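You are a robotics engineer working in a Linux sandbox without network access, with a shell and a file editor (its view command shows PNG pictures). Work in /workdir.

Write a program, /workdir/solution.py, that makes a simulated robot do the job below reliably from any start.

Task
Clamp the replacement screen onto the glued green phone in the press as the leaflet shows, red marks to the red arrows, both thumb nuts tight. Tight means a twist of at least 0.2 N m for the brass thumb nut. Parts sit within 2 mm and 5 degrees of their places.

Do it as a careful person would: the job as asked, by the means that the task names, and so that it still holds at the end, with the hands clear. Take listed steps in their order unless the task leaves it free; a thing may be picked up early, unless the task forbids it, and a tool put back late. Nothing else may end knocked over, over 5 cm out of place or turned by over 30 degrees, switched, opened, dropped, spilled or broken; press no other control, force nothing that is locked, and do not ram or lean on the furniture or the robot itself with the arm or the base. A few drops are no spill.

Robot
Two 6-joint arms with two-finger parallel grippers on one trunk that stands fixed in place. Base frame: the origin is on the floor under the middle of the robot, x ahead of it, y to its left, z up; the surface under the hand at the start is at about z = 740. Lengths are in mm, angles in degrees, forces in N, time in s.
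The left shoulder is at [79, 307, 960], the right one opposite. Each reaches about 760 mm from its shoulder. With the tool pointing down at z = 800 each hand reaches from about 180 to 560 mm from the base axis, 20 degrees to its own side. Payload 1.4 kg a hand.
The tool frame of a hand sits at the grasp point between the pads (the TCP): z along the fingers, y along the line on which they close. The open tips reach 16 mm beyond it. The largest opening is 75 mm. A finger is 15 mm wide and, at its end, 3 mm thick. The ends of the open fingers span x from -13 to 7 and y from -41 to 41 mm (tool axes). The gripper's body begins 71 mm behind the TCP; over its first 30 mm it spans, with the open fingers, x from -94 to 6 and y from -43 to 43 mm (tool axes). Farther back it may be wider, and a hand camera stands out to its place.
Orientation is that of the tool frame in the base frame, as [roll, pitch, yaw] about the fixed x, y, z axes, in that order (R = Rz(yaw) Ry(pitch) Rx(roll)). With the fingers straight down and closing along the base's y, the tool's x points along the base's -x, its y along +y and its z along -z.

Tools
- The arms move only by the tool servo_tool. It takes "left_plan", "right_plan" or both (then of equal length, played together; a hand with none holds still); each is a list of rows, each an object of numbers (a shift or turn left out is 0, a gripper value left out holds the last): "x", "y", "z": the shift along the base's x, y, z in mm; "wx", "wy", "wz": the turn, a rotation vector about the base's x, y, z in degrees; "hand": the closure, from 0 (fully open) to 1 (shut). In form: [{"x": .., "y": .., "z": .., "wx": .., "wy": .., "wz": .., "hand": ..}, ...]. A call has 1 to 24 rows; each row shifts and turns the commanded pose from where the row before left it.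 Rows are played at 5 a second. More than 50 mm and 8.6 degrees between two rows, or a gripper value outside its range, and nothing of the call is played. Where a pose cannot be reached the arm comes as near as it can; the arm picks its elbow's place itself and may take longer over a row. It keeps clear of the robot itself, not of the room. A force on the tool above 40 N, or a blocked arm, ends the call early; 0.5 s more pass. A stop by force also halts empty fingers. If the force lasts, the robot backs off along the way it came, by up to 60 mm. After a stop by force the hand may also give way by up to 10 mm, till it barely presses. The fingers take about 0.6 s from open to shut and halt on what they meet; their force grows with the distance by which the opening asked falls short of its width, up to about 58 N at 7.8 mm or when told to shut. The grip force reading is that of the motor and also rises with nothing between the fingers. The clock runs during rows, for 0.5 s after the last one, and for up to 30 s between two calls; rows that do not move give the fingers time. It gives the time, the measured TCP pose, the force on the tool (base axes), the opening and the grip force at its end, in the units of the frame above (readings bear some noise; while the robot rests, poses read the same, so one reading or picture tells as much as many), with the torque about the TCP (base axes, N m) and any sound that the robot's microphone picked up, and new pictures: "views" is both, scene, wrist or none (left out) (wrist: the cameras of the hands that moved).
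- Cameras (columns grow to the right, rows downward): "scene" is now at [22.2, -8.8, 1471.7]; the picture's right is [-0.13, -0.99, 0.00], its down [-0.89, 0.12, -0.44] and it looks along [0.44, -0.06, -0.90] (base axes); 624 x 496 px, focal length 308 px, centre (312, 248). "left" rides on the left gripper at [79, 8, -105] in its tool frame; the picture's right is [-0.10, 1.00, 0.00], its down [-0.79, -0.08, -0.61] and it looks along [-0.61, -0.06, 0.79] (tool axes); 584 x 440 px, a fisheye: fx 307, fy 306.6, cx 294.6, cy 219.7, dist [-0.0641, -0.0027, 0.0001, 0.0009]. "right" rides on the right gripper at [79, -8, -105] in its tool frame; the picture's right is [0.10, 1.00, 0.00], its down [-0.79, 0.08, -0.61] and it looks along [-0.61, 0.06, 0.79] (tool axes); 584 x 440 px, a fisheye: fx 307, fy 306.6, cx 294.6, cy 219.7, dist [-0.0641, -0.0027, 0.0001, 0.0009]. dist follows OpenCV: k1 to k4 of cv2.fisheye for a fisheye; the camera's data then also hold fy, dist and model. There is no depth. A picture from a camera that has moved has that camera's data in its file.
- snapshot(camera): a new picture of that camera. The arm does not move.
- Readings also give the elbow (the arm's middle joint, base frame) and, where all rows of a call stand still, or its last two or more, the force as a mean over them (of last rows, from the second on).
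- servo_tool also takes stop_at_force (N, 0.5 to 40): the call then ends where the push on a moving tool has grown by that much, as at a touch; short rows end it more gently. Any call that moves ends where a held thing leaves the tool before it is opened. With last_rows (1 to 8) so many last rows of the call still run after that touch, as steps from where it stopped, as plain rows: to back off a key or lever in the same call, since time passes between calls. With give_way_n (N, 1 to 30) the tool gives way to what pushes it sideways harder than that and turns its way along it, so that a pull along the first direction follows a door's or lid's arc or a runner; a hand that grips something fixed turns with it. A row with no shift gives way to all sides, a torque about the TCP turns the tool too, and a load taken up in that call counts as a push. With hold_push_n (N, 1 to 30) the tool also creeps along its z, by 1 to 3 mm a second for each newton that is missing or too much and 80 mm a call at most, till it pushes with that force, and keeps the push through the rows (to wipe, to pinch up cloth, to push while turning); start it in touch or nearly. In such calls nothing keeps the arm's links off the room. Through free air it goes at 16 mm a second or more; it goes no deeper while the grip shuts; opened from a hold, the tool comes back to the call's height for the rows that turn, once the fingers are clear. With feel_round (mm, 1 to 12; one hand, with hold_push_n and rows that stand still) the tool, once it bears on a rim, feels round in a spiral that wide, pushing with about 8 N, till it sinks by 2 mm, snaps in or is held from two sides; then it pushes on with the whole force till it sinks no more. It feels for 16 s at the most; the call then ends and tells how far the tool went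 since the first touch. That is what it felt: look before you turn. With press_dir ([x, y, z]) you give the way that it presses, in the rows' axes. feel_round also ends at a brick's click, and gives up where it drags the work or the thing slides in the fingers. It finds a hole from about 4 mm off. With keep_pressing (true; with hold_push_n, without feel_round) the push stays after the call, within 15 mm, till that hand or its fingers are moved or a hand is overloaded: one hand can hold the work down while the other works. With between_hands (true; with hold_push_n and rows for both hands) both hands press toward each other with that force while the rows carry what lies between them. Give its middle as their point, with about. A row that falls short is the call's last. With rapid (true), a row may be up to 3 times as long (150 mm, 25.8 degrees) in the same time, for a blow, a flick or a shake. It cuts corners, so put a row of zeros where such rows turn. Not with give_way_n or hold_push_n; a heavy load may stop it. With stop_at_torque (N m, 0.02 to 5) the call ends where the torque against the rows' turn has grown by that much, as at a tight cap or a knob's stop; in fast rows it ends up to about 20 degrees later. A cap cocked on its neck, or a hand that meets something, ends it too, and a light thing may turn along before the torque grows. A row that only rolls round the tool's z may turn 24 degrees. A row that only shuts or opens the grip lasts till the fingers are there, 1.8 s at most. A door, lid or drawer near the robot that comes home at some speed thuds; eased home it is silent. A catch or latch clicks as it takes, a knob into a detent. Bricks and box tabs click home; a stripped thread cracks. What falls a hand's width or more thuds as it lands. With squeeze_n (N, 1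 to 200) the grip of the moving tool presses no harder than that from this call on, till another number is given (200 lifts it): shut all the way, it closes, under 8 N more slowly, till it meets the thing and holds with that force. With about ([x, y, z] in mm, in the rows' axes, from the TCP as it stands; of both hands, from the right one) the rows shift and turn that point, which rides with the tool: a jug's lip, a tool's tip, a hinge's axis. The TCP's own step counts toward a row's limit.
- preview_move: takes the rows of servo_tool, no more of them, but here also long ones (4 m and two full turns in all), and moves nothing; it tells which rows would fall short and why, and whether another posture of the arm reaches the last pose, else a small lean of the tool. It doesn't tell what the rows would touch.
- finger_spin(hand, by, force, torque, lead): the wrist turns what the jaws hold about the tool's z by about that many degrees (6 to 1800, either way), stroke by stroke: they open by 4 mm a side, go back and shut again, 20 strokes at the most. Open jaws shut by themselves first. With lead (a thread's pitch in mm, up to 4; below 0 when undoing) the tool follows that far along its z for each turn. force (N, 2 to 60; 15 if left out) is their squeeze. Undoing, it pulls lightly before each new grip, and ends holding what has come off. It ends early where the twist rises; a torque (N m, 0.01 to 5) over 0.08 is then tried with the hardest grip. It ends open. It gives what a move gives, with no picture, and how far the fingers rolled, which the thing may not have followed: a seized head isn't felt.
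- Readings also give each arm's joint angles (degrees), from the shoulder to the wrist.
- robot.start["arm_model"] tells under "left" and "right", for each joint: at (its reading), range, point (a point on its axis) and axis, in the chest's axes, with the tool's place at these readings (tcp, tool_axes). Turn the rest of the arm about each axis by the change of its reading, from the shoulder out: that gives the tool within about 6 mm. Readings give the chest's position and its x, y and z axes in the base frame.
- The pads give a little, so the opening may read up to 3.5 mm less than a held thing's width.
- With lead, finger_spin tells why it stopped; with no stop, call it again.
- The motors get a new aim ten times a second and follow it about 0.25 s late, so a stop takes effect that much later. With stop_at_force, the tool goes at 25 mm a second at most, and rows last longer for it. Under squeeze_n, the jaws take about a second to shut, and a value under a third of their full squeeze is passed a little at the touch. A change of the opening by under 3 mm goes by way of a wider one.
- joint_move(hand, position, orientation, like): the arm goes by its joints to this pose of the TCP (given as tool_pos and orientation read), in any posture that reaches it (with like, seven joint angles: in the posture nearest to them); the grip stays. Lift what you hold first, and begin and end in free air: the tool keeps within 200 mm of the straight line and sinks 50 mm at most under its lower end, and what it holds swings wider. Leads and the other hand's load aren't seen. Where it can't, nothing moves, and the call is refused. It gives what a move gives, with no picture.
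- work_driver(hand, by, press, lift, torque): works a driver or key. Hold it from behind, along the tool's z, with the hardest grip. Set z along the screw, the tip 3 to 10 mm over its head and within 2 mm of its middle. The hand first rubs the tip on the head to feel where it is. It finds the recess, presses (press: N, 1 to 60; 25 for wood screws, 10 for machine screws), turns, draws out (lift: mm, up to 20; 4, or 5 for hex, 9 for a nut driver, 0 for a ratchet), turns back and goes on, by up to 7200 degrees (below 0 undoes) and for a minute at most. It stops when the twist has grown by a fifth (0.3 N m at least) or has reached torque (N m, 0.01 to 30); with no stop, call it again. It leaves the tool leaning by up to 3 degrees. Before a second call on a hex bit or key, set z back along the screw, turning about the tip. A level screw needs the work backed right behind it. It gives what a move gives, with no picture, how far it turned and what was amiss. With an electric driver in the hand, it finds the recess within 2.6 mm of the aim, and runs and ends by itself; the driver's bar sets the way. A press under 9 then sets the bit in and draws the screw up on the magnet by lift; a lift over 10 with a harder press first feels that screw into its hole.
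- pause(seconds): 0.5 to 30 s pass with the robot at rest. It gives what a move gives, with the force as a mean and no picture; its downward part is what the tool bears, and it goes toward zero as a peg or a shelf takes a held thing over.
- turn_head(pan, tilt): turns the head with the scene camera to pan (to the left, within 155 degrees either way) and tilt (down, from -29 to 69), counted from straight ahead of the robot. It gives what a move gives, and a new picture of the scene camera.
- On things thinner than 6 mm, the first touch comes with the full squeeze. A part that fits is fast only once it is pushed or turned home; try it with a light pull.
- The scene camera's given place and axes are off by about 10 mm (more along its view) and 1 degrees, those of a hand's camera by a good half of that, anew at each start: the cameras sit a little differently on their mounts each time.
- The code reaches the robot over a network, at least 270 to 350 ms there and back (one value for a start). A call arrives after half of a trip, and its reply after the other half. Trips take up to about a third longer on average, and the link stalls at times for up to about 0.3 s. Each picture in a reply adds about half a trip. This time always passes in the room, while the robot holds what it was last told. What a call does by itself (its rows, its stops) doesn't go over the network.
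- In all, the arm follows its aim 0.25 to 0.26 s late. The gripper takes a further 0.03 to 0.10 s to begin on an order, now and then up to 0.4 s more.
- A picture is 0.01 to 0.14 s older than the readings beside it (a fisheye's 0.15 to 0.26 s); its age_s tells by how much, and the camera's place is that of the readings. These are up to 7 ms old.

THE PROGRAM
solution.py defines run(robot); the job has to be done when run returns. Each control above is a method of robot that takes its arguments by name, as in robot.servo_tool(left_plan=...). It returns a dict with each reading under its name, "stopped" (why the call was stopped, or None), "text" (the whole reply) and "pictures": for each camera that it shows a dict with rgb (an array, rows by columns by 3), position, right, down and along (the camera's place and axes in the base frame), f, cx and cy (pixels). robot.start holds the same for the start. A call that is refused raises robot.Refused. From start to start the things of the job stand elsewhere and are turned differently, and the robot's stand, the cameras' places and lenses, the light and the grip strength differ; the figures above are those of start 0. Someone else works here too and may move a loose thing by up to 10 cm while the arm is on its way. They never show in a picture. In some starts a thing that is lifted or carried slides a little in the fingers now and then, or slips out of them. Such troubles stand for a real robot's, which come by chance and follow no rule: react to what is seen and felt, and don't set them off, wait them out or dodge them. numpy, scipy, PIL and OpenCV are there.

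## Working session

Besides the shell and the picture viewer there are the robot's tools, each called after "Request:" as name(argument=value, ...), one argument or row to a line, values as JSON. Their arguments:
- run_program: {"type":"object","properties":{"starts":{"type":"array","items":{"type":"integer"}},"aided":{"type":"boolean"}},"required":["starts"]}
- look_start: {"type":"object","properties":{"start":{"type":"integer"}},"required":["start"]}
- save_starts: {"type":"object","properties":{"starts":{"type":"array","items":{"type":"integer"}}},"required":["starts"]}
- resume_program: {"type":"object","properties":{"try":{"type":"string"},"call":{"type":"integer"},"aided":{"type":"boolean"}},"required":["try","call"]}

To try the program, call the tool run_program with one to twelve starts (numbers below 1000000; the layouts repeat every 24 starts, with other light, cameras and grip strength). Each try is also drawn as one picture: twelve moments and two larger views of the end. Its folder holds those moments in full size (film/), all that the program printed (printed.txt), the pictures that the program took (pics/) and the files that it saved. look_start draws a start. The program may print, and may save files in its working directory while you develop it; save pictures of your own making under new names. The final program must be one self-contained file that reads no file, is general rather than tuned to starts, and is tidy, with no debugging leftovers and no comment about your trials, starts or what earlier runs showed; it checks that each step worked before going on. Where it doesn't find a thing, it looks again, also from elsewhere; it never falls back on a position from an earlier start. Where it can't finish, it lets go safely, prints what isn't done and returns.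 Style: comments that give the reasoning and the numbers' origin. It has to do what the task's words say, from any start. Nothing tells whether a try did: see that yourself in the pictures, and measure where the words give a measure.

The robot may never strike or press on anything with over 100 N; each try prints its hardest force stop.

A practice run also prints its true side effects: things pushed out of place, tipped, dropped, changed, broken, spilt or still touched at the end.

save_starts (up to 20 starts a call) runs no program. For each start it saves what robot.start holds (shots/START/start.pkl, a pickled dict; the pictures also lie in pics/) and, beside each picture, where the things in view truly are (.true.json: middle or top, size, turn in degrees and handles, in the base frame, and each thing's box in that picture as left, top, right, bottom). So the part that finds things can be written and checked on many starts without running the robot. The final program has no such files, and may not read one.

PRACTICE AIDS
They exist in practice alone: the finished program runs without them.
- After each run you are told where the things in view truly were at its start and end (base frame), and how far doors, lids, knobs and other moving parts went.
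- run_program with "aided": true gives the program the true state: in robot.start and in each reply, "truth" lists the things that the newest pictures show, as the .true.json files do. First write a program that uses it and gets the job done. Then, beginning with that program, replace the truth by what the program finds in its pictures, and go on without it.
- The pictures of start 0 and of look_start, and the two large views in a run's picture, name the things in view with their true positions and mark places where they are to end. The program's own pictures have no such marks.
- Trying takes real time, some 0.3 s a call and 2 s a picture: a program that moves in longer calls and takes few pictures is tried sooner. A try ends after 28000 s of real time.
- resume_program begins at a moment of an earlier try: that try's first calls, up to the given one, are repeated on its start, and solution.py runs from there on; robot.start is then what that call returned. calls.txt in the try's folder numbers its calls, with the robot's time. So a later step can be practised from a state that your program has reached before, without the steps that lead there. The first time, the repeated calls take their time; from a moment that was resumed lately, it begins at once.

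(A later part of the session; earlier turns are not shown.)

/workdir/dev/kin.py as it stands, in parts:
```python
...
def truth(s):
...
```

```bash
cd /workdir && cat src/40_arm.py
```

```text
# ---------------------------------------------------------------- the arms
# Joints in this program's order: azimuth, shoulder, elbow, wrist pitch, wrist swing, roll.
# Link lengths and ranges are those of robot.start['arm_model'], the ranges less a margin.

UPPER_ARM, FOREARM, WRIST, HAND = 264.0, np.array([-60, 0, 245]), 74.0, np.array([44, 0, 166.3])
JOINT_LIMITS = np.array([140, 115, 165, 86.5, 80, 117])
FINGERTIP = np.array([1, 0, 15.4])      # middle of the flat tips, 11 mm long, in the tool frame
# Friction lets each joint trail its aim by about this much (degrees), going up and going down.
LAG_UP, LAG_DOWN = np.array([(.17, .65, .35, .2, .35, .35), (-.17, -.95, -.3, -.35, -.35, -.35)])


def tips_at(place, yaw=0.0, tilt=0.0, lean=0.0):
    """The tool pose with the fingertips at a pose's origin. With no yaw the camera is on its -x
    side; tilt lowers the camera, about the closing line; lean raises one finger over the other."""
    return place @ turn('z', yaw) @ turn('x', lean) @ turn('y', 180 - tilt) @ shift(*-FINGERTIP)


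class Arm:
    """One arm. `joints` are the motors' readings; `offsets` is what the pictures say must be added
    to them to get the true posture. Moves are queued as rows; Body.play sends them."""

    def __init__(self, name, start):
        self.name, self.side = name, 1 if name == 'left' else -1
        self.foot = shift(60, 300 * self.side, start['chest position'][2])
        self.rows = []
        # Six joint offsets (degrees) and x, y and yaw of the thing last watched, with their covariance.
        self.belief, self.doubt, self.watched = np.zeros(9), np.diag([1, 1, 2, 4, 4, 4, 1, 1, 1.]), None
        self.read(start)
        self.aim, self.last_learned = self.joints, self.joints
        self.mount = inv(self.tool) @ Picture(start['pictures'][name]).camera

    offsets = property(lambda self: self.belief[:6])
    tool = property(lambda self: self.tool_at(self.joints + self.offsets))
    tips = property(lambda self: self.tool @ shift(*FINGERTIP))
    camera = property(lambda self: self.tool @ self.mount)

    def read(self, reply):
        a = reply[self.name + '_joint angles']
        q = np.array([-self.side * a[0], a[1], a[3], a[4], self.side * (90 - a[5]), -self.side * a[6]])
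        # The angles come in tenths of a degree, nearly 1 mm at the tool; its place is read finer.
        rest = reply[self.name + '_tool_pos'] - self.tool_at(q)[:3, 3]
        self.joints = self.goal = q + np.linalg.pinv(slopes_of(lambda q: self.tool_at(q)[:3, 3], q)) @ rest
        self.opening = reply[self.name + '_gripper_width']
        self.force, self.torque = np.array(reply[self.name + '_force']), np.array(reply[self.name + '_torque'])

    def tool_at(self, q):
        return (self.foot @ turn('z', q[0]) @ shift(20) @ turn('y', q[1]) @ shift(z=UPPER_ARM)
                @ turn('y', q[2]) @ shift(*FOREARM) @ turn('y', q[3]) @ shift(z=WRIST)
                @ turn('x', q[4]) @ turn('z', q[5]) @ shift(*HAND))

    def solve(self, tool):
        """The readings at which the tool truly has this pose, and the arm's length to spare (mm)."""
        hand = inv(self.foot) @ tool @ shift(*-HAND)
        azimuth = np.degrees(np.arctan2(hand[1, 3], hand[0, 3]))
        hand = shift(-20) @ turn('z', -azimuth) @ hand
        pitch, swing = np.degrees([np.arctan2(hand[0, 2], hand[2, 2]) % (2 * np.pi), np.arcsin(-hand[1, 2])])
        roll = yaw_of(turn('x', -swing) @ turn('y', -pitch) @ hand)
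        out, _, up = hand[:3, 3] - turn('y', pitch)[:3, 2] * WRIST
        span, forearm = np.hypot(out, up), np.linalg.norm(FOREARM)
        bend = np.arccos(np.clip((span ** 2 - UPPER_ARM ** 2 - forearm ** 2) / (2 * UPPER_ARM * forearm), -1, 1))
        shoulder = np.degrees(np.arctan2(out, up) - np.arctan2(np.sin(bend), UPPER_ARM / forearm + np.cos(bend)))
        elbow = np.degrees(bend - np.arctan2(FOREARM[0], FOREARM[2]))
        q = np.array([azimuth, shoulder, elbow, pitch - shoulder - elbow, swing, roll])
        return q - self.offsets, UPPER_ARM + forearm - span

    def reaches(self, *tools):
        return all(spare > 3 and (np.abs(q) < JOINT_LIMITS).all() for q, spare in map(self.solve, tools))

    def bearing(self, place):
        """The yaw that points from the arm's foot to a place."""
        x, y = place[:2, 3] - self.foot[:2, 3]
        return np.degrees(np.arctan2(y, x))

    def go(self, tool, pace=1.0):
        """Queues a move by the joints. pace: the share of the longest row that is allowed."""
        goal, spare = self.solve(tool)
        if spare < 0 or (np.abs(goal) > JOINT_LIMITS + 1).any():
            raise Trouble(f'the {self.name} hand cannot reach {tool[:3, 3].round()}')
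        return self.go_joints(goal, pace)

    def go_joints(self, goal, pace=1.0):
        # Each joint is aimed beyond its goal by its lag. In small moves one that has stuck with
        # more than that keeps the excess, and one that is to stay keeps what it has.
        gap, lag = goal - self.goal, self.aim - self.goal
        if np.abs(gap).max() > 3:
            lag = np.clip(lag, LAG_DOWN, LAG_UP)
        lag = np.select([gap > .04, gap < -.04], [np.maximum(lag, LAG_UP), np.minimum(lag, LAG_DOWN)], lag)
        aim = np.clip(goal + lag, -JOINT_LIMITS - .8, JOINT_LIMITS + .8)
        for count in itertools.count(1):
            ahead = np.linspace(1, 0, count + 1) ** (1 if pace == 1 else 1.7)   # slow moves ease out
            tools = [self.tool_at(aim + share * (self.aim - aim)) for share in ahead]
            steps = np.array([np.r_[b[:3, 3] - a[:3, 3], to_step(b @ inv(a))[3:]] for a, b in zip(tools, tools[1:])])
            if (np.linalg.norm(steps.reshape(-1, 2, 3), axis=2) < np.array([49, 8.5]) * pace).all():
                break
        self.rows += [dict(zip(('x', 'y', 'z', 'wx', 'wy', 'wz'), step.tolist())) for step in steps]
        self.aim, self.goal = aim, goal
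        return self

    def wait(self, rows=1):
        self.rows += [{} for _ in range(rows)]
        return self

    def open_to(self, width, rows=1):
        """Queues an opening (mm) and so many rows for the fingers to get there."""
        self.rows.append({'hand': float(np.clip(1 - width / 75, 0, 1))})
        return self.wait(rows - 1)

    def covers(self):
        """The fingers and the gripper's body, as point clouds in the camera's frame."""
        finger = np.r_[finger_shape(self.opening).points[:64], [(-55, self.opening / 2, -67)]]
        body = np.array(outline(box(-94, 6, -50, 50), 'dark', -66, spacing=10))[:, :3]
        return [carry(inv(self.mount), cloud)
                for cloud in (finger, finger * (1, -1, 1), np.r_[body, body - (0, 0, 50)])]

    def find_mount(self, picture):
        """The camera sits some millimetres off its given place; its view of the fingers tells where."""
        fingers, given = finger_shape(self.opening), inv(self.mount)
        into_tool = step_map(self.mount)
        spread = into_tool @ np.diag(np.square([4, 4, 10, .3, .3, .3])) @ into_tool.T
        fits = [picture.fit(fingers, shift(x, y, z) @ given, given, spread, reaches=(10, 6, 3, 2))
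                for x in (-8, 0, 8) for y in (-8, 0, 8) for z in (-14, 0, 14)]
        best = max(fits, key=lambda fit: fit.hits)
        return picture.fit(fingers, best.seen, given, spread)

    def learn(self, shape, fit, height):
        """A Kalman step: a thing at rest lies level at a known height and stays where it is."""
        def miss(belief):
            seen = self.tool_at(self.joints + belief[:6]) @ self.mount @ fit.seen
            return to_step(inv(flat(*belief[6:8], height, belief[8])) @ seen)

        # The links bend with the posture: about 0.3 degrees between far ones.
        travel = np.linalg.norm((self.joints - self.last_learned) * (.3, 1, 1, 1, 1, .3))
        self.doubt[:6, :6] += np.eye(6) * min(travel / 60, 1) * .3 ** 2
        self.last_learned = self.joints
        for anew in (shape is not self.watched, True):
            belief, doubt = self.belief.copy(), self.doubt.copy()
            if anew:
                where = self.camera @ fit.seen
                belief[6:] = *where[:2, 3], yaw_of(where)
                doubt[6:], doubt[:, 6:] = 0, 0
                doubt[6:, 6:] = np.eye(3) * 1e4
            slopes, off = slopes_of(miss, belief), miss(belief)
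            # Noise: half a pixel on the edges, 0.08 degrees of play in the gears, and the sizes' errors.
            noise = (np.linalg.inv(fit.information * 4 + np.eye(6) * 1e-4)
                     + slopes[:, :6] @ slopes[:, :6].T * .08 ** 2 + np.diag(np.square([.3, .3, .5, .3, .3, .15])))
            weight = np.linalg.inv(slopes @ doubt @ slopes.T + noise)
            if off @ weight @ off < 30:     # else the thing has moved, or is not lying as thought
                gain = doubt @ slopes.T @ weight
                self.belief, self.doubt, self.watched = belief - gain @ off, doubt - gain @ slopes @ doubt, shape
                return


class Body:
    """The robot: sends the arms' rows and keeps their readings up to date."""

    def __init__(self, robot):
        self.robot = robot
        self.arms = self.left, self.right = Arm('left', robot.start), Arm('right', robot.start)

    def take(self, reply):
        for arm in self.arms:
            arm.read(reply)
        return reply

    def play(self, **options):
        """Plays what is queued, both arms at once."""
        count = max(len(arm.rows) for arm in self.arms)
        plans = {arm: arm.wait(count - len(arm.rows)).rows for arm in self.arms if arm.rows}
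        for arm in plans:
            arm.rows = []
        for first in range(0, count, 24):
            rows = {arm.name + '_plan': plan[first:first + 24] for arm, plan in plans.items()}
            reply = self.take(self.robot.servo_tool(**rows, **options))
            if reply['stopped'] or 'out of reach' in reply['text']:
                for arm in plans:
                    self.retake_aim(arm)
                raise Trouble(f"a move ended early ({reply['stopped'] or 'out of reach'})")

    def retake_aim(self, arm):
        """Rows count from the commanded pose, which a stop leaves unknown; joint_move sets it anew."""
        arm.aim, tool = arm.joints, arm.tool_at(arm.joints)
        angles = Rotation.from_matrix(tool[:3, :3]).as_euler('xyz', degrees=True)
        try:
            self.take(self.robot.joint_move(hand=arm.name, position=tool[:3, 3].tolist(), orientation=angles.tolist()))
        except self.robot.Refused:
            pass        # the reading is within a few millimetres of it, which settle makes up for

    def settle(self, arm, tool, level=1.5, height=1.5, tries=6):
        """Corrects the aim, in free air, till the tool is within so many mm of a pose."""
        self.play()
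        for _ in range(tries):
            def off(q):     # a turn about the vertical counts by what it does 60 mm away, a tilt by 30
                now = arm.tool_at(q + arm.offsets)
                return np.r_[carry(now, FINGERTIP) - carry(tool, FINGERTIP), to_step(now @ inv(tool))[3:] * (.5, .5, 1)]

            before, error = arm.joints, off(arm.joints)
            if (np.abs(error) < (level, level, height, height, height, level)).all():
                return True
            slopes = slopes_of(off, before)
            arm.go_joints(before - np.linalg.solve(slopes.T @ slopes + .3 * np.eye(6), slopes.T @ error)).wait()
            self.play()
        return False

    def picture(self, camera):
        return Picture(self.robot.snapshot(camera=camera)['pictures'][camera])
```

```bash
cd /workdir && cat src/50_job.py dev/dbg.py dev/e6.py dev/e7.py dev/mkstate.py dev/ov.py
```

```text
# ---------------------------------------------------------------- the job

PRESS_TOP = TABLE + PRESS.height
CLEAR = PRESS_TOP + STUD_TOP + 18       # fingertips and what they hold pass over the studs at this height
# Per part: its top over the press's (mm), how far the tips reach down its side (mm), the squeeze (N).
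STACK = {PHONE: (7, 5.5, 30), SCREEN: (7, 3.8, 20), PAD: (13, 5, 20), PLATE: (21, 6.3, 40)}
EITHER_WAY = np.arange(-180, 180, 5)


class Job(Body):
    def __init__(self, robot):
        super().__init__(robot)
        self.places = {}

    def park(self, *arms):
        for arm in arms:
            spot = shift(250, 470 * arm.side, 880)
            arm.go(tips_at(spot, arm.bearing(spot)))

    def survey(self):
        self.park(*self.arms)
        self.left.wait()
        self.play()
        picture = Picture(self.take(self.robot.turn_head(pan=0, tilt=58))['pictures']['scene'])
        for shape, height in ((PRESS, PRESS_TOP), *((p, RISER_TOP + p.height) for p in STACK)):
            score, seen = picture.search(shape, inv(picture.camera) @ shift(500, 0, height), (260, 600), EITHER_WAY, 2.5)
            where = picture.camera @ seen
            self.places[shape] = flat(*where[:2, 3], height, yaw_of(where))
            print(shape.name, round(score, 2), to_step(self.places[shape]))
        for arm in self.arms:
            fits = [arm.find_mount(p) for p in (Picture(self.robot.start['pictures'][arm.name]), self.picture(arm.name))]
            print([(round(f.share, 2), to_step(arm.mount @ f.seen)) for f in fits])
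            arm.mount = inv(max(fits, key=lambda f: f.hits).seen)

    def see(self, arm, picture, shape, guess, reach=6, covers=(), learn=True):
        """A thing's pose from a hand's picture, if it lies within `reach` mm of the guess."""
        covers = arm.covers() + list(covers)
        expected = inv(arm.camera) @ guess
        wide = reach > 10
        score, start = picture.search(shape, expected, (reach, reach), np.arange(-12, 13, 3) if wide else (-3, -1.5, 0, 1.5, 3),
                                      1.5 if wide else .8, (.92, .96, 1, 1.04, 1.08) if wide else (1,), covers)
        spread = np.diag(np.square([10, 10, 10, 4, 4, 4]))
        fit = picture.fit(shape, start, start, spread, covers, (10, 7, 5, 4, 3, 2, 2) if wide else (5, 4, 3, 2, 2))
        self.note(arm, picture, shape, guess, fit, score)
        if fit.share < .55:
            raise Trouble(f'the {shape.name} is not where it was expected')
        if learn:
            arm.learn(shape, fit, guess[2, 3])
        return arm.camera @ fit.seen

    def note(self, *a):
        pass

    def grasp_on(self, arm, where, tilt, depth):
        options = itertools.product((0, 3, -3, 6, -6, 9, -9, 12, -12), (0, 1.5, -1.5, 3, -3))
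        for twist, lean in sorted(options, key=lambda o: abs(o[0]) + 3 * abs(o[1])):
            tool = tips_at(level(where) @ shift(z=5.5 * np.sin(np.radians(tilt)) - depth), 90 - 90 * arm.side + twist, tilt, lean)
            if arm.reaches(tool, shift(z=55) @ tool):
                return tool
        raise Trouble('out of reach')

    def pick(self, arm, part, tilt):
        _, depth, squeeze = STACK[part]
        where = self.places[part]
        if part in (PAD, PLATE) and where[1, 0] > 0:
            where = where @ turn('z', 180)
        height = where[2, 3]
        arm.open_to(75)
        for above, reach in ((55, 45), (14, 6)):
            arm.go(shift(z=above) @ self.grasp_on(arm, where, tilt, depth), 1 if above > 20 else .6).wait()
            self.play()
            where = self.see(arm, self.picture(arm.name), part, level(where, height), reach)
        self.places[part] = level(where, height)
        tool = self.grasp_on(arm, where, tilt, depth)
        arm.go(tool, .15).wait()
        self.settle(arm, tool, 2, .8)
        arm.open_to(0, 3)
        self.play(squeeze_n=squeeze)
        print('opening', arm.opening)
        held = inv(arm.tool) @ where
        arm.go(shift(z=12) @ arm.tool, .3).go(shift(z=CLEAR - arm.tips[2, 3]) @ tool)
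        self.play()
        return held

    def place(self, arm, part, held):
        top = STACK[part][0]
        press = self.places[PRESS]
        entry = {PHONE: 4, SCREEN: 4, PAD: 0, PLATE: STUD_TOP - 13}[part]
        for above, reach in ((CLEAR - PRESS_TOP - top + 5, 45), (entry + 10, 6), (entry + 4, 6)):
            arm.go(level(press) @ shift(z=top + above) @ inv(held), .8 if reach > 10 else .3).wait()
            self.play()
            picture = self.picture(arm.name)
            now = self.see(arm, picture, part, arm.tool @ held, learn=False)
            held = inv(arm.tool) @ now
            print('held', to_step(held @ turn('y', 180)))
            press = self.see(arm, picture, PRESS, level(press, PRESS_TOP), reach, [carry(inv(arm.camera) @ now, part.hull())])
            print('part in press', to_step(inv(press) @ arm.tool @ held))
        seat = level(press) @ shift(z=top) @ inv(held)
        print(self.settle(arm, shift(z=entry + 2) @ seat, .5, 1.2, 8))
        for z in np.arange(entry, -3, -2):
            arm.go(shift(z=z) @ seat).wait()
            self.play()
            print('down', z, to_step(inv(press) @ arm.tool @ held), arm.force)
        picture = self.picture(arm.name)
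        now = self.see(arm, picture, part, arm.tool @ held, learn=False)
        press = self.see(arm, picture, PRESS, level(press, PRESS_TOP), 6, [carry(inv(arm.camera) @ now, part.hull())], learn=False)
        print('part in press', to_step(inv(press) @ now))
        arm.open_to(75, 3).go(shift(z=45) @ seat, .6).wait()
        self.play()
        picture = self.picture(arm.name)
        now = self.see(arm, picture, part, now, learn=False)
        press = self.see(arm, picture, PRESS, level(press, PRESS_TOP), 6, [carry(inv(arm.camera) @ now, part.hull())], learn=False)
        print('RESULT part in press', to_step(inv(press) @ now))
        self.places[PRESS] = level(press, PRESS_TOP)

# ---- development hooks
import pickle
np.set_printoptions(precision=2,suppress=True,linewidth=170)
_ORDER=[];_LOG=[];_N=[0]
def _note(self,arm,picture,shape,guess,fit,score):
    print(f'  see#{picture.n} {arm.name[0]} {shape.name} score {score:.2f} share {fit.share:.2f} hits {fit.hits:.0f} at',to_step(arm.camera@fit.seen),'vs guess',to_step(inv(guess)@arm.camera@fit.seen),'off',arm.offsets)
    _LOG.append(dict(n=picture.n,arm=arm.name,shape=shape.name,seen=fit.seen,info=fit.information,joints=arm.joints,mount=arm.mount,opening=arm.opening,guess=guess,camera=arm.camera,share=fit.share))
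    pickle.dump(_LOG,open('log.pkl','wb'))
Job.note=_note
_pic=Body.picture
def _picture(self,camera):
    p=_pic(self,camera);p.n=_N[0];return p
Body.picture=_picture
class Spy:
    def __init__(s,r):
        s._r=r;s.start=r.start;s.Refused=r.Refused
        if not {'left','right'}<=set(r.start.get('pictures') or {}):
            s.start=s.pause(seconds=.5);s.start['pictures']={c:s.snapshot(camera=c)['pictures'][c] for c in ('left','right')}
    def __getattr__(s,k):
        f=getattr(s._r,k)
        def g(**kw):
            _N[0]+=1;r=f(**kw);s.last=r
            if r.get('pictures'): _ORDER.extend([_N[0]]*len(r['pictures']));pickle.dump(_ORDER,open('order.pkl','wb'))
            extra=[l for l in r.get('text','').split('\n') if l and not l.startswith(('left_','right_','clock','chest','head pan')) and 'joints allow' not in l]
            if k!='snapshot' and (extra or r.get('stopped')): print(f'  !call {_N[0]} {k}',r.get('stopped'),extra)
            return r
        return g
_settle=Body.settle
def _st(self,arm,tool,*a,**k):
    n=_N[0];ok=_settle(self,arm,tool,*a,**k)
    print(f'  settle {ok} in {_N[0]-n} calls, to call {_N[0]}',np.r_[arm.tips[:3,3]-carry(tool,FINGERTIP),to_step(arm.tool@inv(tool))[3:]]);return ok
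Body.settle=_st
def run(robot):
    j=Job(Spy(robot));j.survey()
    for part,arm in ((PHONE,j.left),(SCREEN,j.left),(PAD,j.right),(PLATE,j.right)):
        print('==',part.name,_N[0])
        if part is PAD: j.park(j.left)
        j.place(arm,part,j.pick(arm,part,12))
    pickle.dump([(a.belief,a.doubt,a.mount) for a in j.arms]+[j.places[PRESS]],open('state.pkl','wb'))
def run(robot):
    j=Job(Spy(robot))
    for a,s in zip(j.arms,STATE): a.belief,a.doubt,a.mount=s
    press=STATE[2];a=j.right;j.retake_aim(a)
    where=flat(358,-52,755,0)
    yaw=a.bearing(where)
    for above,reach in ((55,40),(14,6)):
        a.go(tips_at(shift(*where[:3,3])@shift(z=above),yaw)).wait();j.play()
        try: where=j.see(a,j.picture('right'),NUT,level(where,755),reach,learn=False)
        except Trouble as t: print(t)
    T=tips_at(shift(*where[:2,3],755-9),yaw)
    a.open_to(45).go(T,.2).wait();j.settle(a,T,.8,1.2)
    a.open_to(0,3);j.play(squeeze_n=25);print('opening',a.opening)
    held=inv(a.tool)@flat(*a.tips[:2,3],755)
    stud=press@shift(STUD_X,0,STUD_TOP);yaw=a.bearing(stud)
    a.go(shift(z=65)@T,.6).go(tips_at(shift(*stud[:3,3])@shift(z=18),yaw),.6).wait();j.play()
    for k in range(2):
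        pic=j.picture('right')
        try: held=inv(a.tool)@j.see(a,pic,NUT,a.tool@held,learn=False)
        except Trouble as t: print(t)
        print('held',held[:3,3])
        nutc=carry(inv(a.mount)@held,NUT.hull())
        plate=j.see(a,pic,PLATE,level(press,776),20 if k==0 else 6,[nutc],learn=False)
        press=level(plate,755)
        stud=level(press)@shift(STUD_X,0,STUD_TOP)
        T=tips_at(shift(),yaw);T[:3,3]=stud[:3,3]+(0,0,15)-T[:3,:3]@held[:3,3]
        a.go(shift(z=4)@T,.2).wait();j.settle(a,shift(z=4)@T,.6,1.5)
    for z in (1,-2,-5,-8):
        a.go(shift(z=z)@T).wait();j.play();print('down',z,a.tool[:3,3]-T[:3,3],a.force,a.torque)
    j.picture('right');print('call',_N[0])
    for k in range(12):
        r=j.take(j.robot.finger_spin(hand='right',by=720 if k else 360,force=15,torque=.3,lead=1))
        print('spin',r['clock'],a.tool[:3,3]-T[:3,3],a.joints,a.force,a.torque,a.opening)
        j.picture('right');print([(t['name'][:9],t['centre'],t['yaw'],t['tilt']) for t in j.robot.last['truth'] if 'nut' in t['name'] or 'press base' in t['name'] or 'plate' in t['name']])
        if r['stopped'] or 'twist' in r['text']: break
import sys,base64
print('import base64\nSTATE=pickle.loads(base64.b64decode(%r))'%base64.b64encode(open(sys.argv[1],'rb').read()))
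# usage: ov.py run scale cols crop|- overlay(0/1) n n n
import sys,os
sys.path.insert(0,'/workdir/dev')
from lib import *
def load_run(run):
    d=glob.glob(f'/workdir/runs/{run}')[0];L=pickle.load(open(d+'/log.pkl','rb'))
    return d,L
def load_pic(d,L,n):
    if os.path.exists(f'{d}/p{n}.pkl'): return Picture(pickle.load(open(f'{d}/p{n}.pkl','rb')))
    if os.path.exists(f'{d}/order.pkl'):
        order=pickle.load(open(f'{d}/order.pkl','rb'));files=[f for f in sorted(glob.glob(d+'/pics/*.png'),key=lambda f:int(os.path.basename(f).split('_')[0])) if '/000_' not in f]
        f=files[order.index(n)-len(order)]
    else:
        ns=sorted({e['n'] for e in L});files=[f for f in sorted(glob.glob(d+'/pics/*.png')) if '/000_' not in f and 'scene' not in f][2:]
        f=files[ns.index(n)]
    j=json.load(open(f[:-3]+'json'));j['rgb']=cv2.imread(f)[:,:,::-1]
    return Picture(j)
SH={v.name:v for v in list(globals().values()) if isinstance(v,Shape)}
if __name__=='__main__':
    d,L=load_run(sys.argv[1]);sc=int(sys.argv[2]);crop=None if sys.argv[4]=='-' else list(map(int,sys.argv[4].split(',')))
    ims=[]
    for n in map(int,sys.argv[6:]):
        p=load_pic(d,L,n)
        im=np.ascontiguousarray(draw(p,[(SH[e['shape']],e['seen']) for e in L if e['n']==n and sys.argv[5]=='1' and e['shape'] in SH],sc,crop));cv2.putText(im,str(n),(3,16),0,.6,(0,255,0),2);ims.append(im)
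    H=max(i.shape[0] for i in ims);W=max(i.shape[1] for i in ims)
    tile([cv2.copyMakeBorder(i,0,H-i.shape[0],0,W-i.shape[1],0) for i in ims],int(sys.argv[3]))
```

```bash
cd /workdir && cat runs/013_start0/printed.txt | cut -c1-400; ls runs/013_start0 runs/013_start0/pics runs/013_start0/film; cat dev/lib.py dev/kin.py; python3 -c "
import sys;sys.path.insert(0,'dev')
import kin,json
print(json.dumps(kin.truth(0),indent=0)[:3000])"
```

```text
  see#6 r nut score 0.98 share 1.00 hits 27 at [356.99 -52.22 757.31  -0.35  -0.24  -6.  ] vs guess [-1.01 -0.22  2.31 -0.35 -0.24 -6.  ] off [ 0.28 -0.09  0.38  0.58 -1.36 -1.69]
  see#8 r nut score 0.90 share 0.99 hits 28 at [357.39 -51.04 752.81  -0.61   1.05  -4.5 ] vs guess [ 0.28  1.21 -2.19 -0.66  1.01  1.5 ] off [ 0.28 -0.09  0.38  0.58 -1.36 -1.69]
  settle True in 2 calls, to call 10 [-0.29  0.36  0.06  0.04 -0.09  0.13]
opening 26.9
  see#13 r nut score 0.50 share 0.97 hits 18 at [459.39 -92.72 817.69   0.22   0.19 -13.85] vs guess [ 0.71  0.66 -1.45  0.02  0.29 -1.5 ] off [ 0.28 -0.09  0.38  0.58 -1.36 -1.69]
held [0.06 0.04 4.74]
  see#13 r plate score 0.67 share 0.85 hits 97 at [457.38 -15.98 775.73  -3.64   4.81 -89.14] vs guess [ 1.   -1.04 -0.27 -5.38  0.76  0.36] off [ 0.28 -0.09  0.38  0.58 -1.36 -1.69]
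  settle True in 2 calls, to call 15 [-0.57 -0.46 -1.49  0.04  0.06 -0.14]
  see#16 r nut score 0.47 share 0.74 hits 13 at [457.57 -94.29 807.7    0.01  -0.08 -11.19] vs guess [-0.31  0.08  0.19 -0.17 -0.33  3.  ] off [ 0.28 -0.09  0.38  0.58 -1.36 -1.69]
held [0.23 0.31 4.55]
  see#16 r plate score 0.58 share 0.86 hits 92 at [458.34 -15.1  777.45  -3.71   4.15 -89.47] vs guess [-0.86  0.98  1.45 -5.01  0.31 -0.28] off [ 0.28 -0.09  0.38  0.58 -1.36 -1.69]
  settle True in 1 calls, to call 17 [-0.14  0.41  1.27  0.01 -0.13  0.24]
down 1 [0.71 0.22 0.39] [-0.2 -0.3 -0.1] [-0.05  0.    0.01]
down -2 [-0.71  0.59 -5.69] [1.7 0.1 0.9] [-0.03  0.07  0.06]
down -5 [ 0.4  -0.49 -4.91] [ 2.5  0.7 -0.3] [ 0.02  0.07 -0.04]
down -8 [-0.83  0.68 -9.69] [-2.4 -0.1  0. ] [-0.01  0.03  0.04]
call 22
  !call 23 finger_spin None ['fingers rolled: 102.0', 'strokes: 4']
spin 283.7 [  0.51   3.09 -37.35] [ 21.91  48.55  84.11  48.13   0.19 116.69] [ 0.5 -0.7  2.4] [-0.01  0.12  0.03] 74.5
[('blue pres', [466.0, -20.0, 772.0], -90.0, 4), ('brass thu', [465.0, -98.0, 789.0], -124.0, 0), ('screen pr', [465.0, -20.0, 765.0], -90.0, 0)]
  !call 25 finger_spin the grip shut on nothing ['fingers rolled: 0.0', 'strokes: 0', 'stopped: the grip shut on nothing']
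spin 287.8 [ -4.04  -0.99 -37.13] [ 21.66  48.48  84.11  49.62   0.21 116.8 ] [ 0.4 -0.6 -0.3] [0.02 0.07 0.15] 36.9
[('blue pres', [465.0, -20.0, 772.0], -90.0, 4), ('brass thu', [465.0, -98.0, 789.0], -124.0, 0), ('screen pr', [465.0, -20.0, 765.0], -90.0, 0)]
runs/013_start0:
calls.txt
film
film.png
log.pkl
order.pkl
pics
printed.txt
solution.py

runs/013_start0/film:
00_191s.png
01_191s.png
02_203s.png
03_203s.png
04_203s.png
05_214s.png
06_214s.png
07_284s.png
08_284s.png
09_284s.png
10_288s.png
11_288s.png

runs/013_start0/pics:
157_right.json
157_right.png
159_left.json
159_left.png
160_right.json
160_right.png
163_right.json
163_right.png
165_right.json
165_right.png
171_right.json
171_right.png
175_right.json
175_right.png
181_right.json
181_right.png
184_right.json
184_right.png
186_right.json
186_right.png
import glob,pickle,json,sys
for f in sorted(glob.glob('/workdir/src/[1-8]*.py')): exec(compile(open(f).read(),f,'exec'))
from kin import truth
np.set_printoptions(precision=2,suppress=True,linewidth=170)
PRESSXY={0:(465,-20),1:(565,-20),2:(465,-120),3:(515,30),4:(565,30),5:(515,30),6:(515,80),7:(465,30),8:(465,-120),9:(615,-120),10:(465,-120),11:(515,-70),12:(515,30),13:(515,80),14:(515,-20),15:(515,-70),16:(515,-20),17:(515,-120),18:(515,-20),19:(515,30),20:(515,30),21:(515,-70),22:(515,-70),23:(565,30)}
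def draw(pic,items,sc=2,crop=None):
    im=cv2.resize(pic.rgb[:,:,::-1].astype('u1'),None,fx=sc,fy=sc,interpolation=cv2.INTER_CUBIC)
    for shape,seen in items:
        for p in pic.pixels(carry(seen,pic.edges_of(shape,seen)[0])):
            cv2.circle(im,tuple(int(v) for v in ((p+.5)*sc-.5)*16),14,(255,0,255),-1,cv2.LINE_AA,4)
    if crop: im=im[crop[1]*sc:crop[3]*sc,crop[0]*sc:crop[2]*sc]
    return im
def tile(ims,cols,name='a'):
    ims=list(ims)
    while len(ims)%cols: ims.append(ims[0]*0)
    cv2.imwrite(f'/workdir/view/{name}.png',np.vstack([np.hstack(ims[i:i+cols]) for i in range(0,len(ims),cols)]))
import numpy as np, json
from scipy.spatial.transform import Rotation as Ro
np.set_printoptions(precision=2,suppress=True,linewidth=170)
def rot(axis,deg):
    return Ro.from_euler(axis,deg,degrees=True).as_matrix()
DOWN=np.diag([-1.,1,-1])
FOOT={'left':np.array([60.,300,960]),'right':np.array([60.,-300,960])}
L1,L2,KINK=264.,np.hypot(245,60),np.degrees(np.arctan2(60,245))
# q = azimuth, shoulder, elbow, wrist pitch, wrist swing, roll (own signs)
def fk(h,q):
    R=rot('z',q[0]);p=FOOT[h]+R@[20,0,0]
    R=R@rot('y',q[1]);p=p+R@[0,0,264]
    R=R@rot('y',q[2]);p=p+R@[-60,0,245]
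    R=R@rot('y',q[3]);p=p+R@[0,0,74]
    R=R@rot('x',q[4])@rot('z',q[5])
    return p+R@[44,0,166.3],R
def ik(h,p,R):
    w=p-R@[44,0,166.3]-FOOT[h]
    az=np.degrees(np.arctan2(w[1],w[0]))
    L=rot('z',-az)@R
    z=L[:,2]
    pitch=np.degrees(np.arctan2(z[0],z[2]))%360
    sw=np.degrees(np.arcsin(-z[1]))
    M=rot('x',-sw)@rot('y',-pitch)@L
    roll=np.degrees(np.arctan2(M[1,0],M[0,0]))
    r=np.hypot(w[0],w[1])-20-74*np.sin(np.radians(pitch));zz=w[2]-74*np.cos(np.radians(pitch))
    D=np.hypot(r,zz)
    bend=np.arccos(np.clip((D*D-L1*L1-L2*L2)/(2*L1*L2),-1,1))
    sh=np.degrees(np.arctan2(r,zz)-np.arctan2(L2*np.sin(bend),L1+L2*np.cos(bend)))
    el=np.degrees(bend)+KINK
    return np.array([az,sh,el,pitch-sh-el,sw,roll]),L1+L2-D
def truth(s):
    T={}
    for c in ('scene','left','right'):
        for t in json.load(open(f'/workdir/shots/{s}/pics/000_{c}.true.json'))['things']:
            T[(t['name'],tuple(t['centre']))]=t
    o={'nut':[]}
    for t in T.values():
        k={'glued green phone':'phone','replacement screen':'screen','yellow rubber pad':'pad','blue pressure plate':'plate','screen press base':'press','brass thumb nut':'nut','black press board':'black','grey screen board':'grey'}.get(t['name'])
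        if k=='nut':o[k].append(t)
        elif k:o[k]=t
    return o
{
"nut": [
{
"name": "brass thumb nut",
"centre": [
411.0,
-393.0,
753.0
],
"size": [
27.0,
27.0,
15.0
],
"yaw": 101.0,
"tilt": 0,
"foot_top_z": [
746.0,
761.0
],
"box": [
115,
139,
139,
166
]
},
{
"name": "brass thumb nut",
"centre": [
365.0,
-57.0,
747.0
],
"size": [
27.0,
27.0,
15.0
],
"yaw": -20.0,
"tilt": 0,
"foot_top_z": [
740.0,
755.0
],
"box": [
397,
125,
423,
151
]
}
],
"phone": {
"name": "glued green phone",
"centre": [
439.0,
298.0,
757.0
],
"size": [
124.0,
59.0,
7.0
],
"yaw": -120.0,
"tilt": 0,
"foot_top_z": [
753.0,
760.0
],
"box": [
530,
189,
560,
242
]
},
"screen": {
"name": "replacement screen",
"centre": [
522.0,
250.0,
754.0
],
"size": [
120.0,
55.0,
2.0
],
"yaw": -120.0,
"tilt": 0,
"foot_top_z": [
753.0,
755.0
],
"box": [
494,
226,
531,
270
]
},
"pad": {
"name": "yellow rubber pad",
"centre": [
415.0,
-297.0,
756.0
],
"size": [
118.0,
54.0,
6.0
],
"yaw": -68.0,
"tilt": 0,
"foot_top_z": [
753.0,
759.0
],
"box": [
147,
120,
256,
191
]
},
"plate": {
"name": "blue pressure plate",
"centre": [
496.0,
-263.0,
757.0
],
"size": [
175.0,
54.0,
8.0
],
"yaw": -68.0,
"tilt": 0,
"foot_top_z": [
753.0,
761.0
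],
"box": [
176,
186,
296,
242
]
},
"black": {
"name": "black press board",
"centre": [
418.0,
-295.0,
747.0
],
"size": [
220.0,
260.0,
14.0
],
"yaw": -68.0,
"tilt": 0,
"foot_top_z": [
740.0,
754.0
],
"box": [
82,
22,
318,
246
]
},
"press": {
"name": "screen press base",
"centre": [
465.0,
-20.0,
765.0
],
"size": [
190.0,
92.0,
50.0
],
"yaw": -90.0,
"tilt": 0,
"foot_top_z": [
740.0,
790.0
],
"box": [
338,
169,
475,
243
]
},
"grey": {
"name": "grey screen board",
"centre": [
479.0,
275.0,
746.0
],
"size": [
190.0,
220.0,
13.0
],
"yaw": -120.0,
"tilt": 0,
"foot_top_z": [
740.0,
753.0
],
"box": [
470,
149,
566,
284
]
}
}
```

View /workdir/start0/pics/000_scene.png

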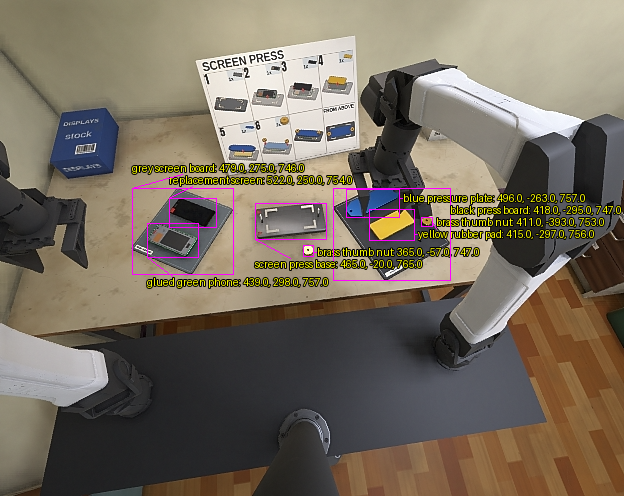

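```bash
cd /workdir && python3 -c "
import cv2,numpy as np
ims=[cv2.imread(f'runs/013_start0/pics/{n}_right.png') for n in (175,181,184,186)]
cv2.imwrite('view/a.png',np.vstack([np.hstack(ims[:2]),np.hstack(ims[2:])]))
"; tail -12 runs/013_start0/calls.txt | cut -c1-250
```

```text
143 214.0 s servo_tool
144 214.3 s snapshot
145 216.1 s servo_tool
146 217.3 s servo_tool
147 218.5 s servo_tool
148 219.8 s servo_tool
149 221.0 s servo_tool
150 221.3 s snapshot
151 283.7 s finger_spin
152 284.0 s snapshot
153 287.8 s finger_spin
154 288.2 s snapshot
```

View /workdir/view/a.png

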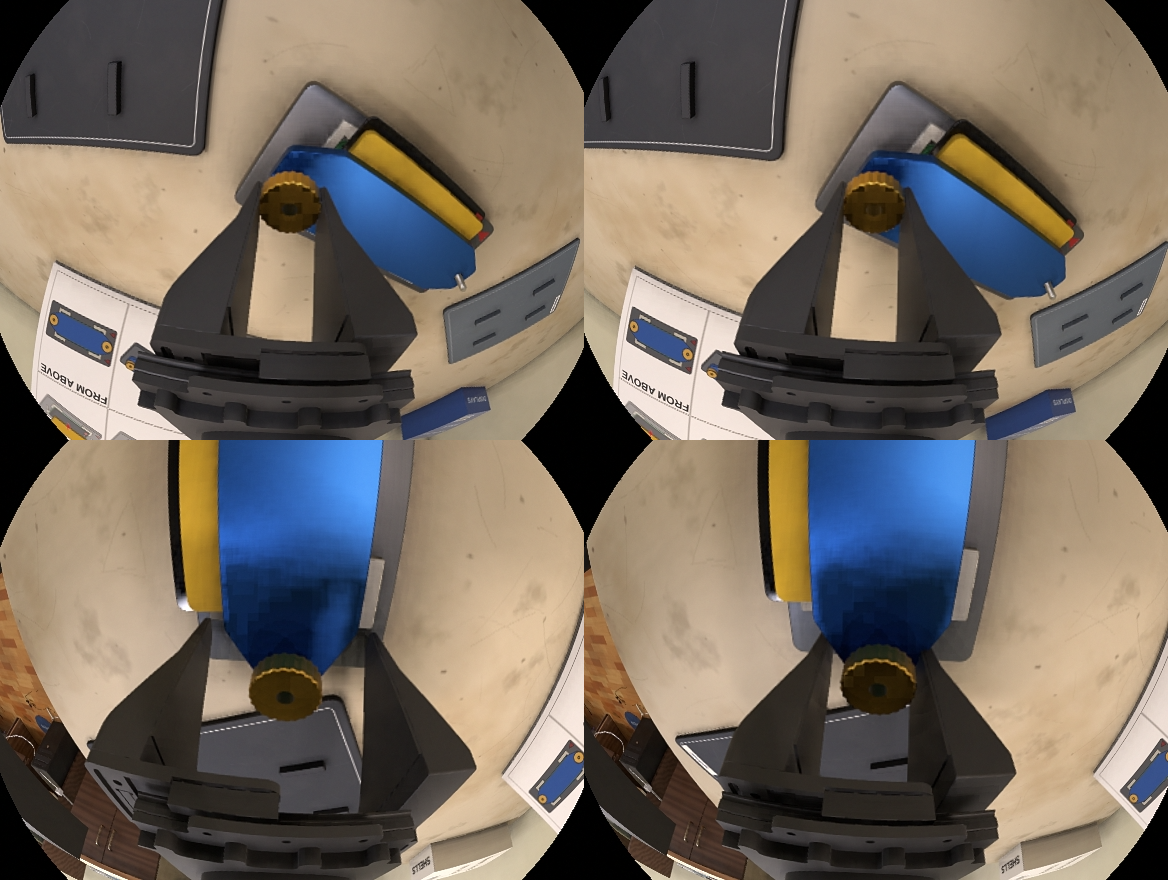

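```bash
cd /workdir && sed -n '/== screen/,/== pad/p' runs/010_start0/printed.txt | cut -c1-230; sed -n '/== screen/,/== pad/p' runs/010_start7/printed.txt | cut -c1-230
```

```text
== screen 34
  see#36 l screen score 0.66 share 0.73 hits 91 at [ 526.4   253.52  754.25   -0.46    0.61 -121.91] vs guess [ 7.07  5.7  -0.75 -0.62 -0.07 -1.92] off [-0.03  0.06 -0.13 -1.06 -1.49  0.96]
  see#38 l screen score 0.77 share 0.88 hits 107 at [ 528.68  251.12  754.12   -0.01    0.09 -122.29] vs guess [ 1.1   2.   -0.88 -0.07  0.03 -0.16] off [-0.02  0.01 -0.19 -1.14 -1.43  1.18]
  settle True in 4 calls, to call 42 [ 0.4   1.2  -0.48  0.09 -0.17  0.15]
opening 54.3
  see#46 l screen score 0.61 share 0.84 hits 75 at [473.44 -14.44 813.36  -0.3    0.68 -91.37] vs guess [-1.99 -0.09  0.3  -0.63  0.32  0.2 ] off [ 0.06 -0.2   0.09 -1.25 -1.4   1.11]
held [ 0.06  0.02 11.5   0.8  11.94 -0.42]
  see#46 l press score 0.45 share 0.94 hits 118 at [473.35 -18.28 755.5    0.67  -0.13 -91.88] vs guess [ 1.27 -0.18  0.5   0.5   0.35 -0.32] off [ 0.06 -0.2   0.09 -1.25 -1.4   1.11]
part in press [-4.19  0.47 57.84 -1.12 -0.12  0.5 ]
  see#48 l screen score 0.67 share 0.89 hits 79 at [472.44 -17.57 777.85   0.13  -0.49 -91.41] vs guess [ 0.02  0.06  0.28  0.79 -0.16  0.01] off [ 0.06 -0.15  0.1  -1.26 -1.24  0.83]
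held [-0.02  0.08 11.23  0.01 11.78 -0.34]
  see#48 l press score 0.40 share 0.95 hits 132 at [472.41 -19.01 755.2   -0.14  -0.1  -91.67] vs guess [ 0.33 -0.08  0.2  -0.02 -0.15 -0.05] off [ 0.06 -0.15  0.1  -1.26 -1.24  0.83]
part in press [-1.38 -0.02 22.66  0.42 -0.07  0.26]
  see#50 l screen score 0.66 share 0.85 hits 75 at [470.75 -16.12 771.03   0.73   1.51 -92.2 ] vs guess [-1.69  0.86  2.15 -0.06  1.11 -0.24] off [ 0.07 -0.15  0.13 -1.24 -1.3   0.91]
held [ 1.21  0.93  8.77  0.09 12.89 -0.1 ]
  see#50 l press score 0.44 share 0.95 hits 156 at [471.95 -19.16 755.36  -0.39  -0.02 -91.77] vs guess [ 0.55 -0.48  0.36 -0.23 -0.26 -0.04] off [ 0.07 -0.15  0.13 -1.24 -1.3   0.91]
part in press [-2.94 -1.36 15.68 -0.28  1.68 -0.43]
  settle False in 8 calls, to call 58 [-0.01  0.99  1.14  0.63  0.63  0.06]
False
down 4 [ 0.16 -0.47 15.67  0.32  0.09 -0.25] [-1.6  1.6  1.8]
down 2 [-1.52  0.57 15.07  0.29  0.08  0.26] [ 3.3 -2.1  4.2]
down 0 [ 0.16 -0.57 14.76  0.27  0.1  -0.06] [-3.3  4.2  4.8]
down -2 [-1.72  0.46 14.16  0.23  0.1   0.19] [0.8 0.2 8.9]
  see#63 l screen score 0.69 share 0.83 hits 72 at [473.68 -15.9  770.65   0.18   0.83 -91.95] vs guess [-1.04  0.71  1.32 -0.49  0.7  -0.32] off [ 0.1  -0.12  0.11 -1.24 -1.4   1.  ]
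  see#63 l press score 0.47 share 0.97 hits 155 at [474.14 -16.85 755.51  -0.14  -0.1  -91.5 ] vs guess [-1.87  1.7   0.51 -0.02 -0.15  0.31] off [ 0.1  -0.12  0.11 -1.24 -1.4   1.  ]
part in press [-0.9  -0.49 15.14 -0.4   0.79 -0.45]
  see#65 l screen score 0.92 share 0.97 hits 120 at [471.73 -19.15 764.4   -2.31   0.3  -91.8 ] vs guess [ 3.38 -1.79 -6.23 -1.22 -1.94  0.13] off [ 0.1  -0.12  0.11 -1.24 -1.4   1.  ]
  see#65 l press score 0.59 share 0.98 hits 177 at [474.86 -16.72 755.91  -0.05  -0.15 -91.54] vs guess [-0.14  0.72  0.91  0.07 -0.12 -0.03] off [ 0.1  -0.12  0.11 -1.24 -1.4   1.  ]
RESULT part in press [ 2.53 -3.05  8.49 -1.71 -1.17 -0.27]
== pad 65
== screen 27
  see#29 l screen score 0.74 share 0.67 hits 84 at [485.11 291.19 749.75  -0.32  -1.14 -82.76] vs guess [12.37 11.58 -5.25  0.49 -0.96  2.24] off [ 0.   -0.05  0.57  1.06 -1.57  2.67]
  see#31 l screen score 0.75 share 0.90 hits 109 at [488.3  291.89 757.01   1.07   1.01 -82.31] vs guess [ 1.22 -0.01  2.01  0.13  1.34 -0.32] off [ 0.01 -0.23 -0.13  1.44 -2.    1.89]
  settle True in 3 calls, to call 34 [-0.79 -0.34 -0.64 -0.09  0.33  0.06]
opening 54.2
  see#38 l screen score 0.80 share 0.96 hits 93 at [457.76  35.14 813.25   0.09   0.4  -89.4 ] vs guess [-0.75 -3.16  0.37 -0.14  0.29  0.19] off [ 0.12  0.04 -0.29  1.56 -1.43  2.82]
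held [ 1.33  0.15 10.87 -0.6  13.01 -0.19]
  see#38 l press score 0.33 share 1.00 hits 91 at [462.29  31.34 757.41  -0.32  -0.36 -90.16] vs guess [ 2.72  2.18  2.41  0.03 -0.43 -0.25] off [ 0.12  0.04 -0.29  1.56 -1.43  2.82]
part in press [-3.37 -4.51 55.86 -0.22  0.74  0.76]
  see#40 l screen score 0.73 share 0.80 hits 77 at [459.88  32.84 776.82  -0.13  -0.35 -90.13] vs guess [ 0.07  0.02  0.53  0.34 -0.52 -0.01] off [ 0.11  0.23 -0.23  1.56 -1.46  2.88]
held [ 1.15  0.16 10.37 -0.94 12.49 -0.14]
  see#40 l press score 0.34 share 0.96 hits 106 at [460.68  32.31 755.03  -0.22   0.42 -90.11] vs guess [-0.31 -0.82  0.03 -0.4   0.12  0.1 ] off [ 0.11  0.23 -0.23  1.56 -1.46  2.88]
part in press [-0.57 -0.96 21.78  0.55 -0.43 -0.02]
  see#42 l screen score 0.78 share 0.95 hits 91 at [459.05  34.24 768.22   0.23   1.66 -90.14] vs guess [-0.45  0.19  0.12 -0.47  0.84 -0.16] off [ 0.12  0.3  -0.37  1.48 -1.49  2.99]
held [ 1.57  0.35 10.16 -0.45 13.33 -0.04]
  see#42 l press score 0.44 share 0.90 hits 127 at [461.59  31.83 755.45  -0.2   -0.29 -90.06] vs guess [ 0.06 -0.09  0.45  0.06 -0.31  0.15] off [ 0.12  0.3  -0.37  1.48 -1.49  2.99]
part in press [-2.34 -2.52 12.78 -0.97  1.51 -0.08]
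  settle False in 8 calls, to call 50 [-1.07 -0.68  0.47  0.61  0.81 -0.05]
False
down 4 [-1.08  0.05 13.83 -0.06  0.17  0.13] [ 1.5 -0.7  2. ]
down 2 [ 0.2  -0.92 12.53 -0.03  0.26 -0.09] [-2.8  2.1  3.5]
down 0 [-0.5  -0.34 12.13 -0.02  0.26  0.02] [-1.2  2.3  6.2]
down -2 [-0.2  -0.54 11.63 -0.05  0.26 -0.02] [-2.   1.1  8.5]
  see#55 l screen score 0.78 share 0.96 hits 94 at [460.59  31.92 766.19  -0.06  -0.44 -90.09] vs guess [ 0.52 -0.33 -0.68  0.26 -0.37  0.04] off [ 0.11  0.33 -0.38  1.54 -1.57  3.05]
  see#55 l press score 0.45 share 0.87 hits 118 at [462.65  32.18 753.94  -0.44  -0.05 -90.14] vs guess [ 0.02  1.18 -1.06 -0.25 -0.31 -0.02] off [ 0.11  0.33 -0.38  1.54 -1.57  3.05]
part in press [ 0.32 -2.11 12.24  0.49 -0.    0.04]
  see#57 l screen score 0.84 share 0.78 hits 99 at [461.85  38.89 768.32  -0.35   0.31 -90.01] vs guess [-6.95  1.26  2.16 -0.67  0.29  0.09] off [ 0.11  0.33 -0.38  1.54 -1.57  3.05]
  see#57 l press score 0.46 share 0.89 hits 146 at [463.53  34.24 756.01   0.35   0.16 -90.09] vs guess [-2.07  0.87  1.01  0.12  0.33  0.05] off [ 0.11  0.33 -0.38  1.54 -1.57  3.05]
RESULT part in press [-4.71 -1.66 12.29 -0.55 -0.35  0.08]
== pad 57
```

```bash
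cd /workdir && python3 dev/ov.py 010_start0 2 3 150,20,430,330 0 38 46 50 63 65 && cp view/a.png view/b.png && python3 dev/ov.py 010_start7 2 3 150,20,430,330 0 31 38 42 55 57
```

```text
(no output)
```

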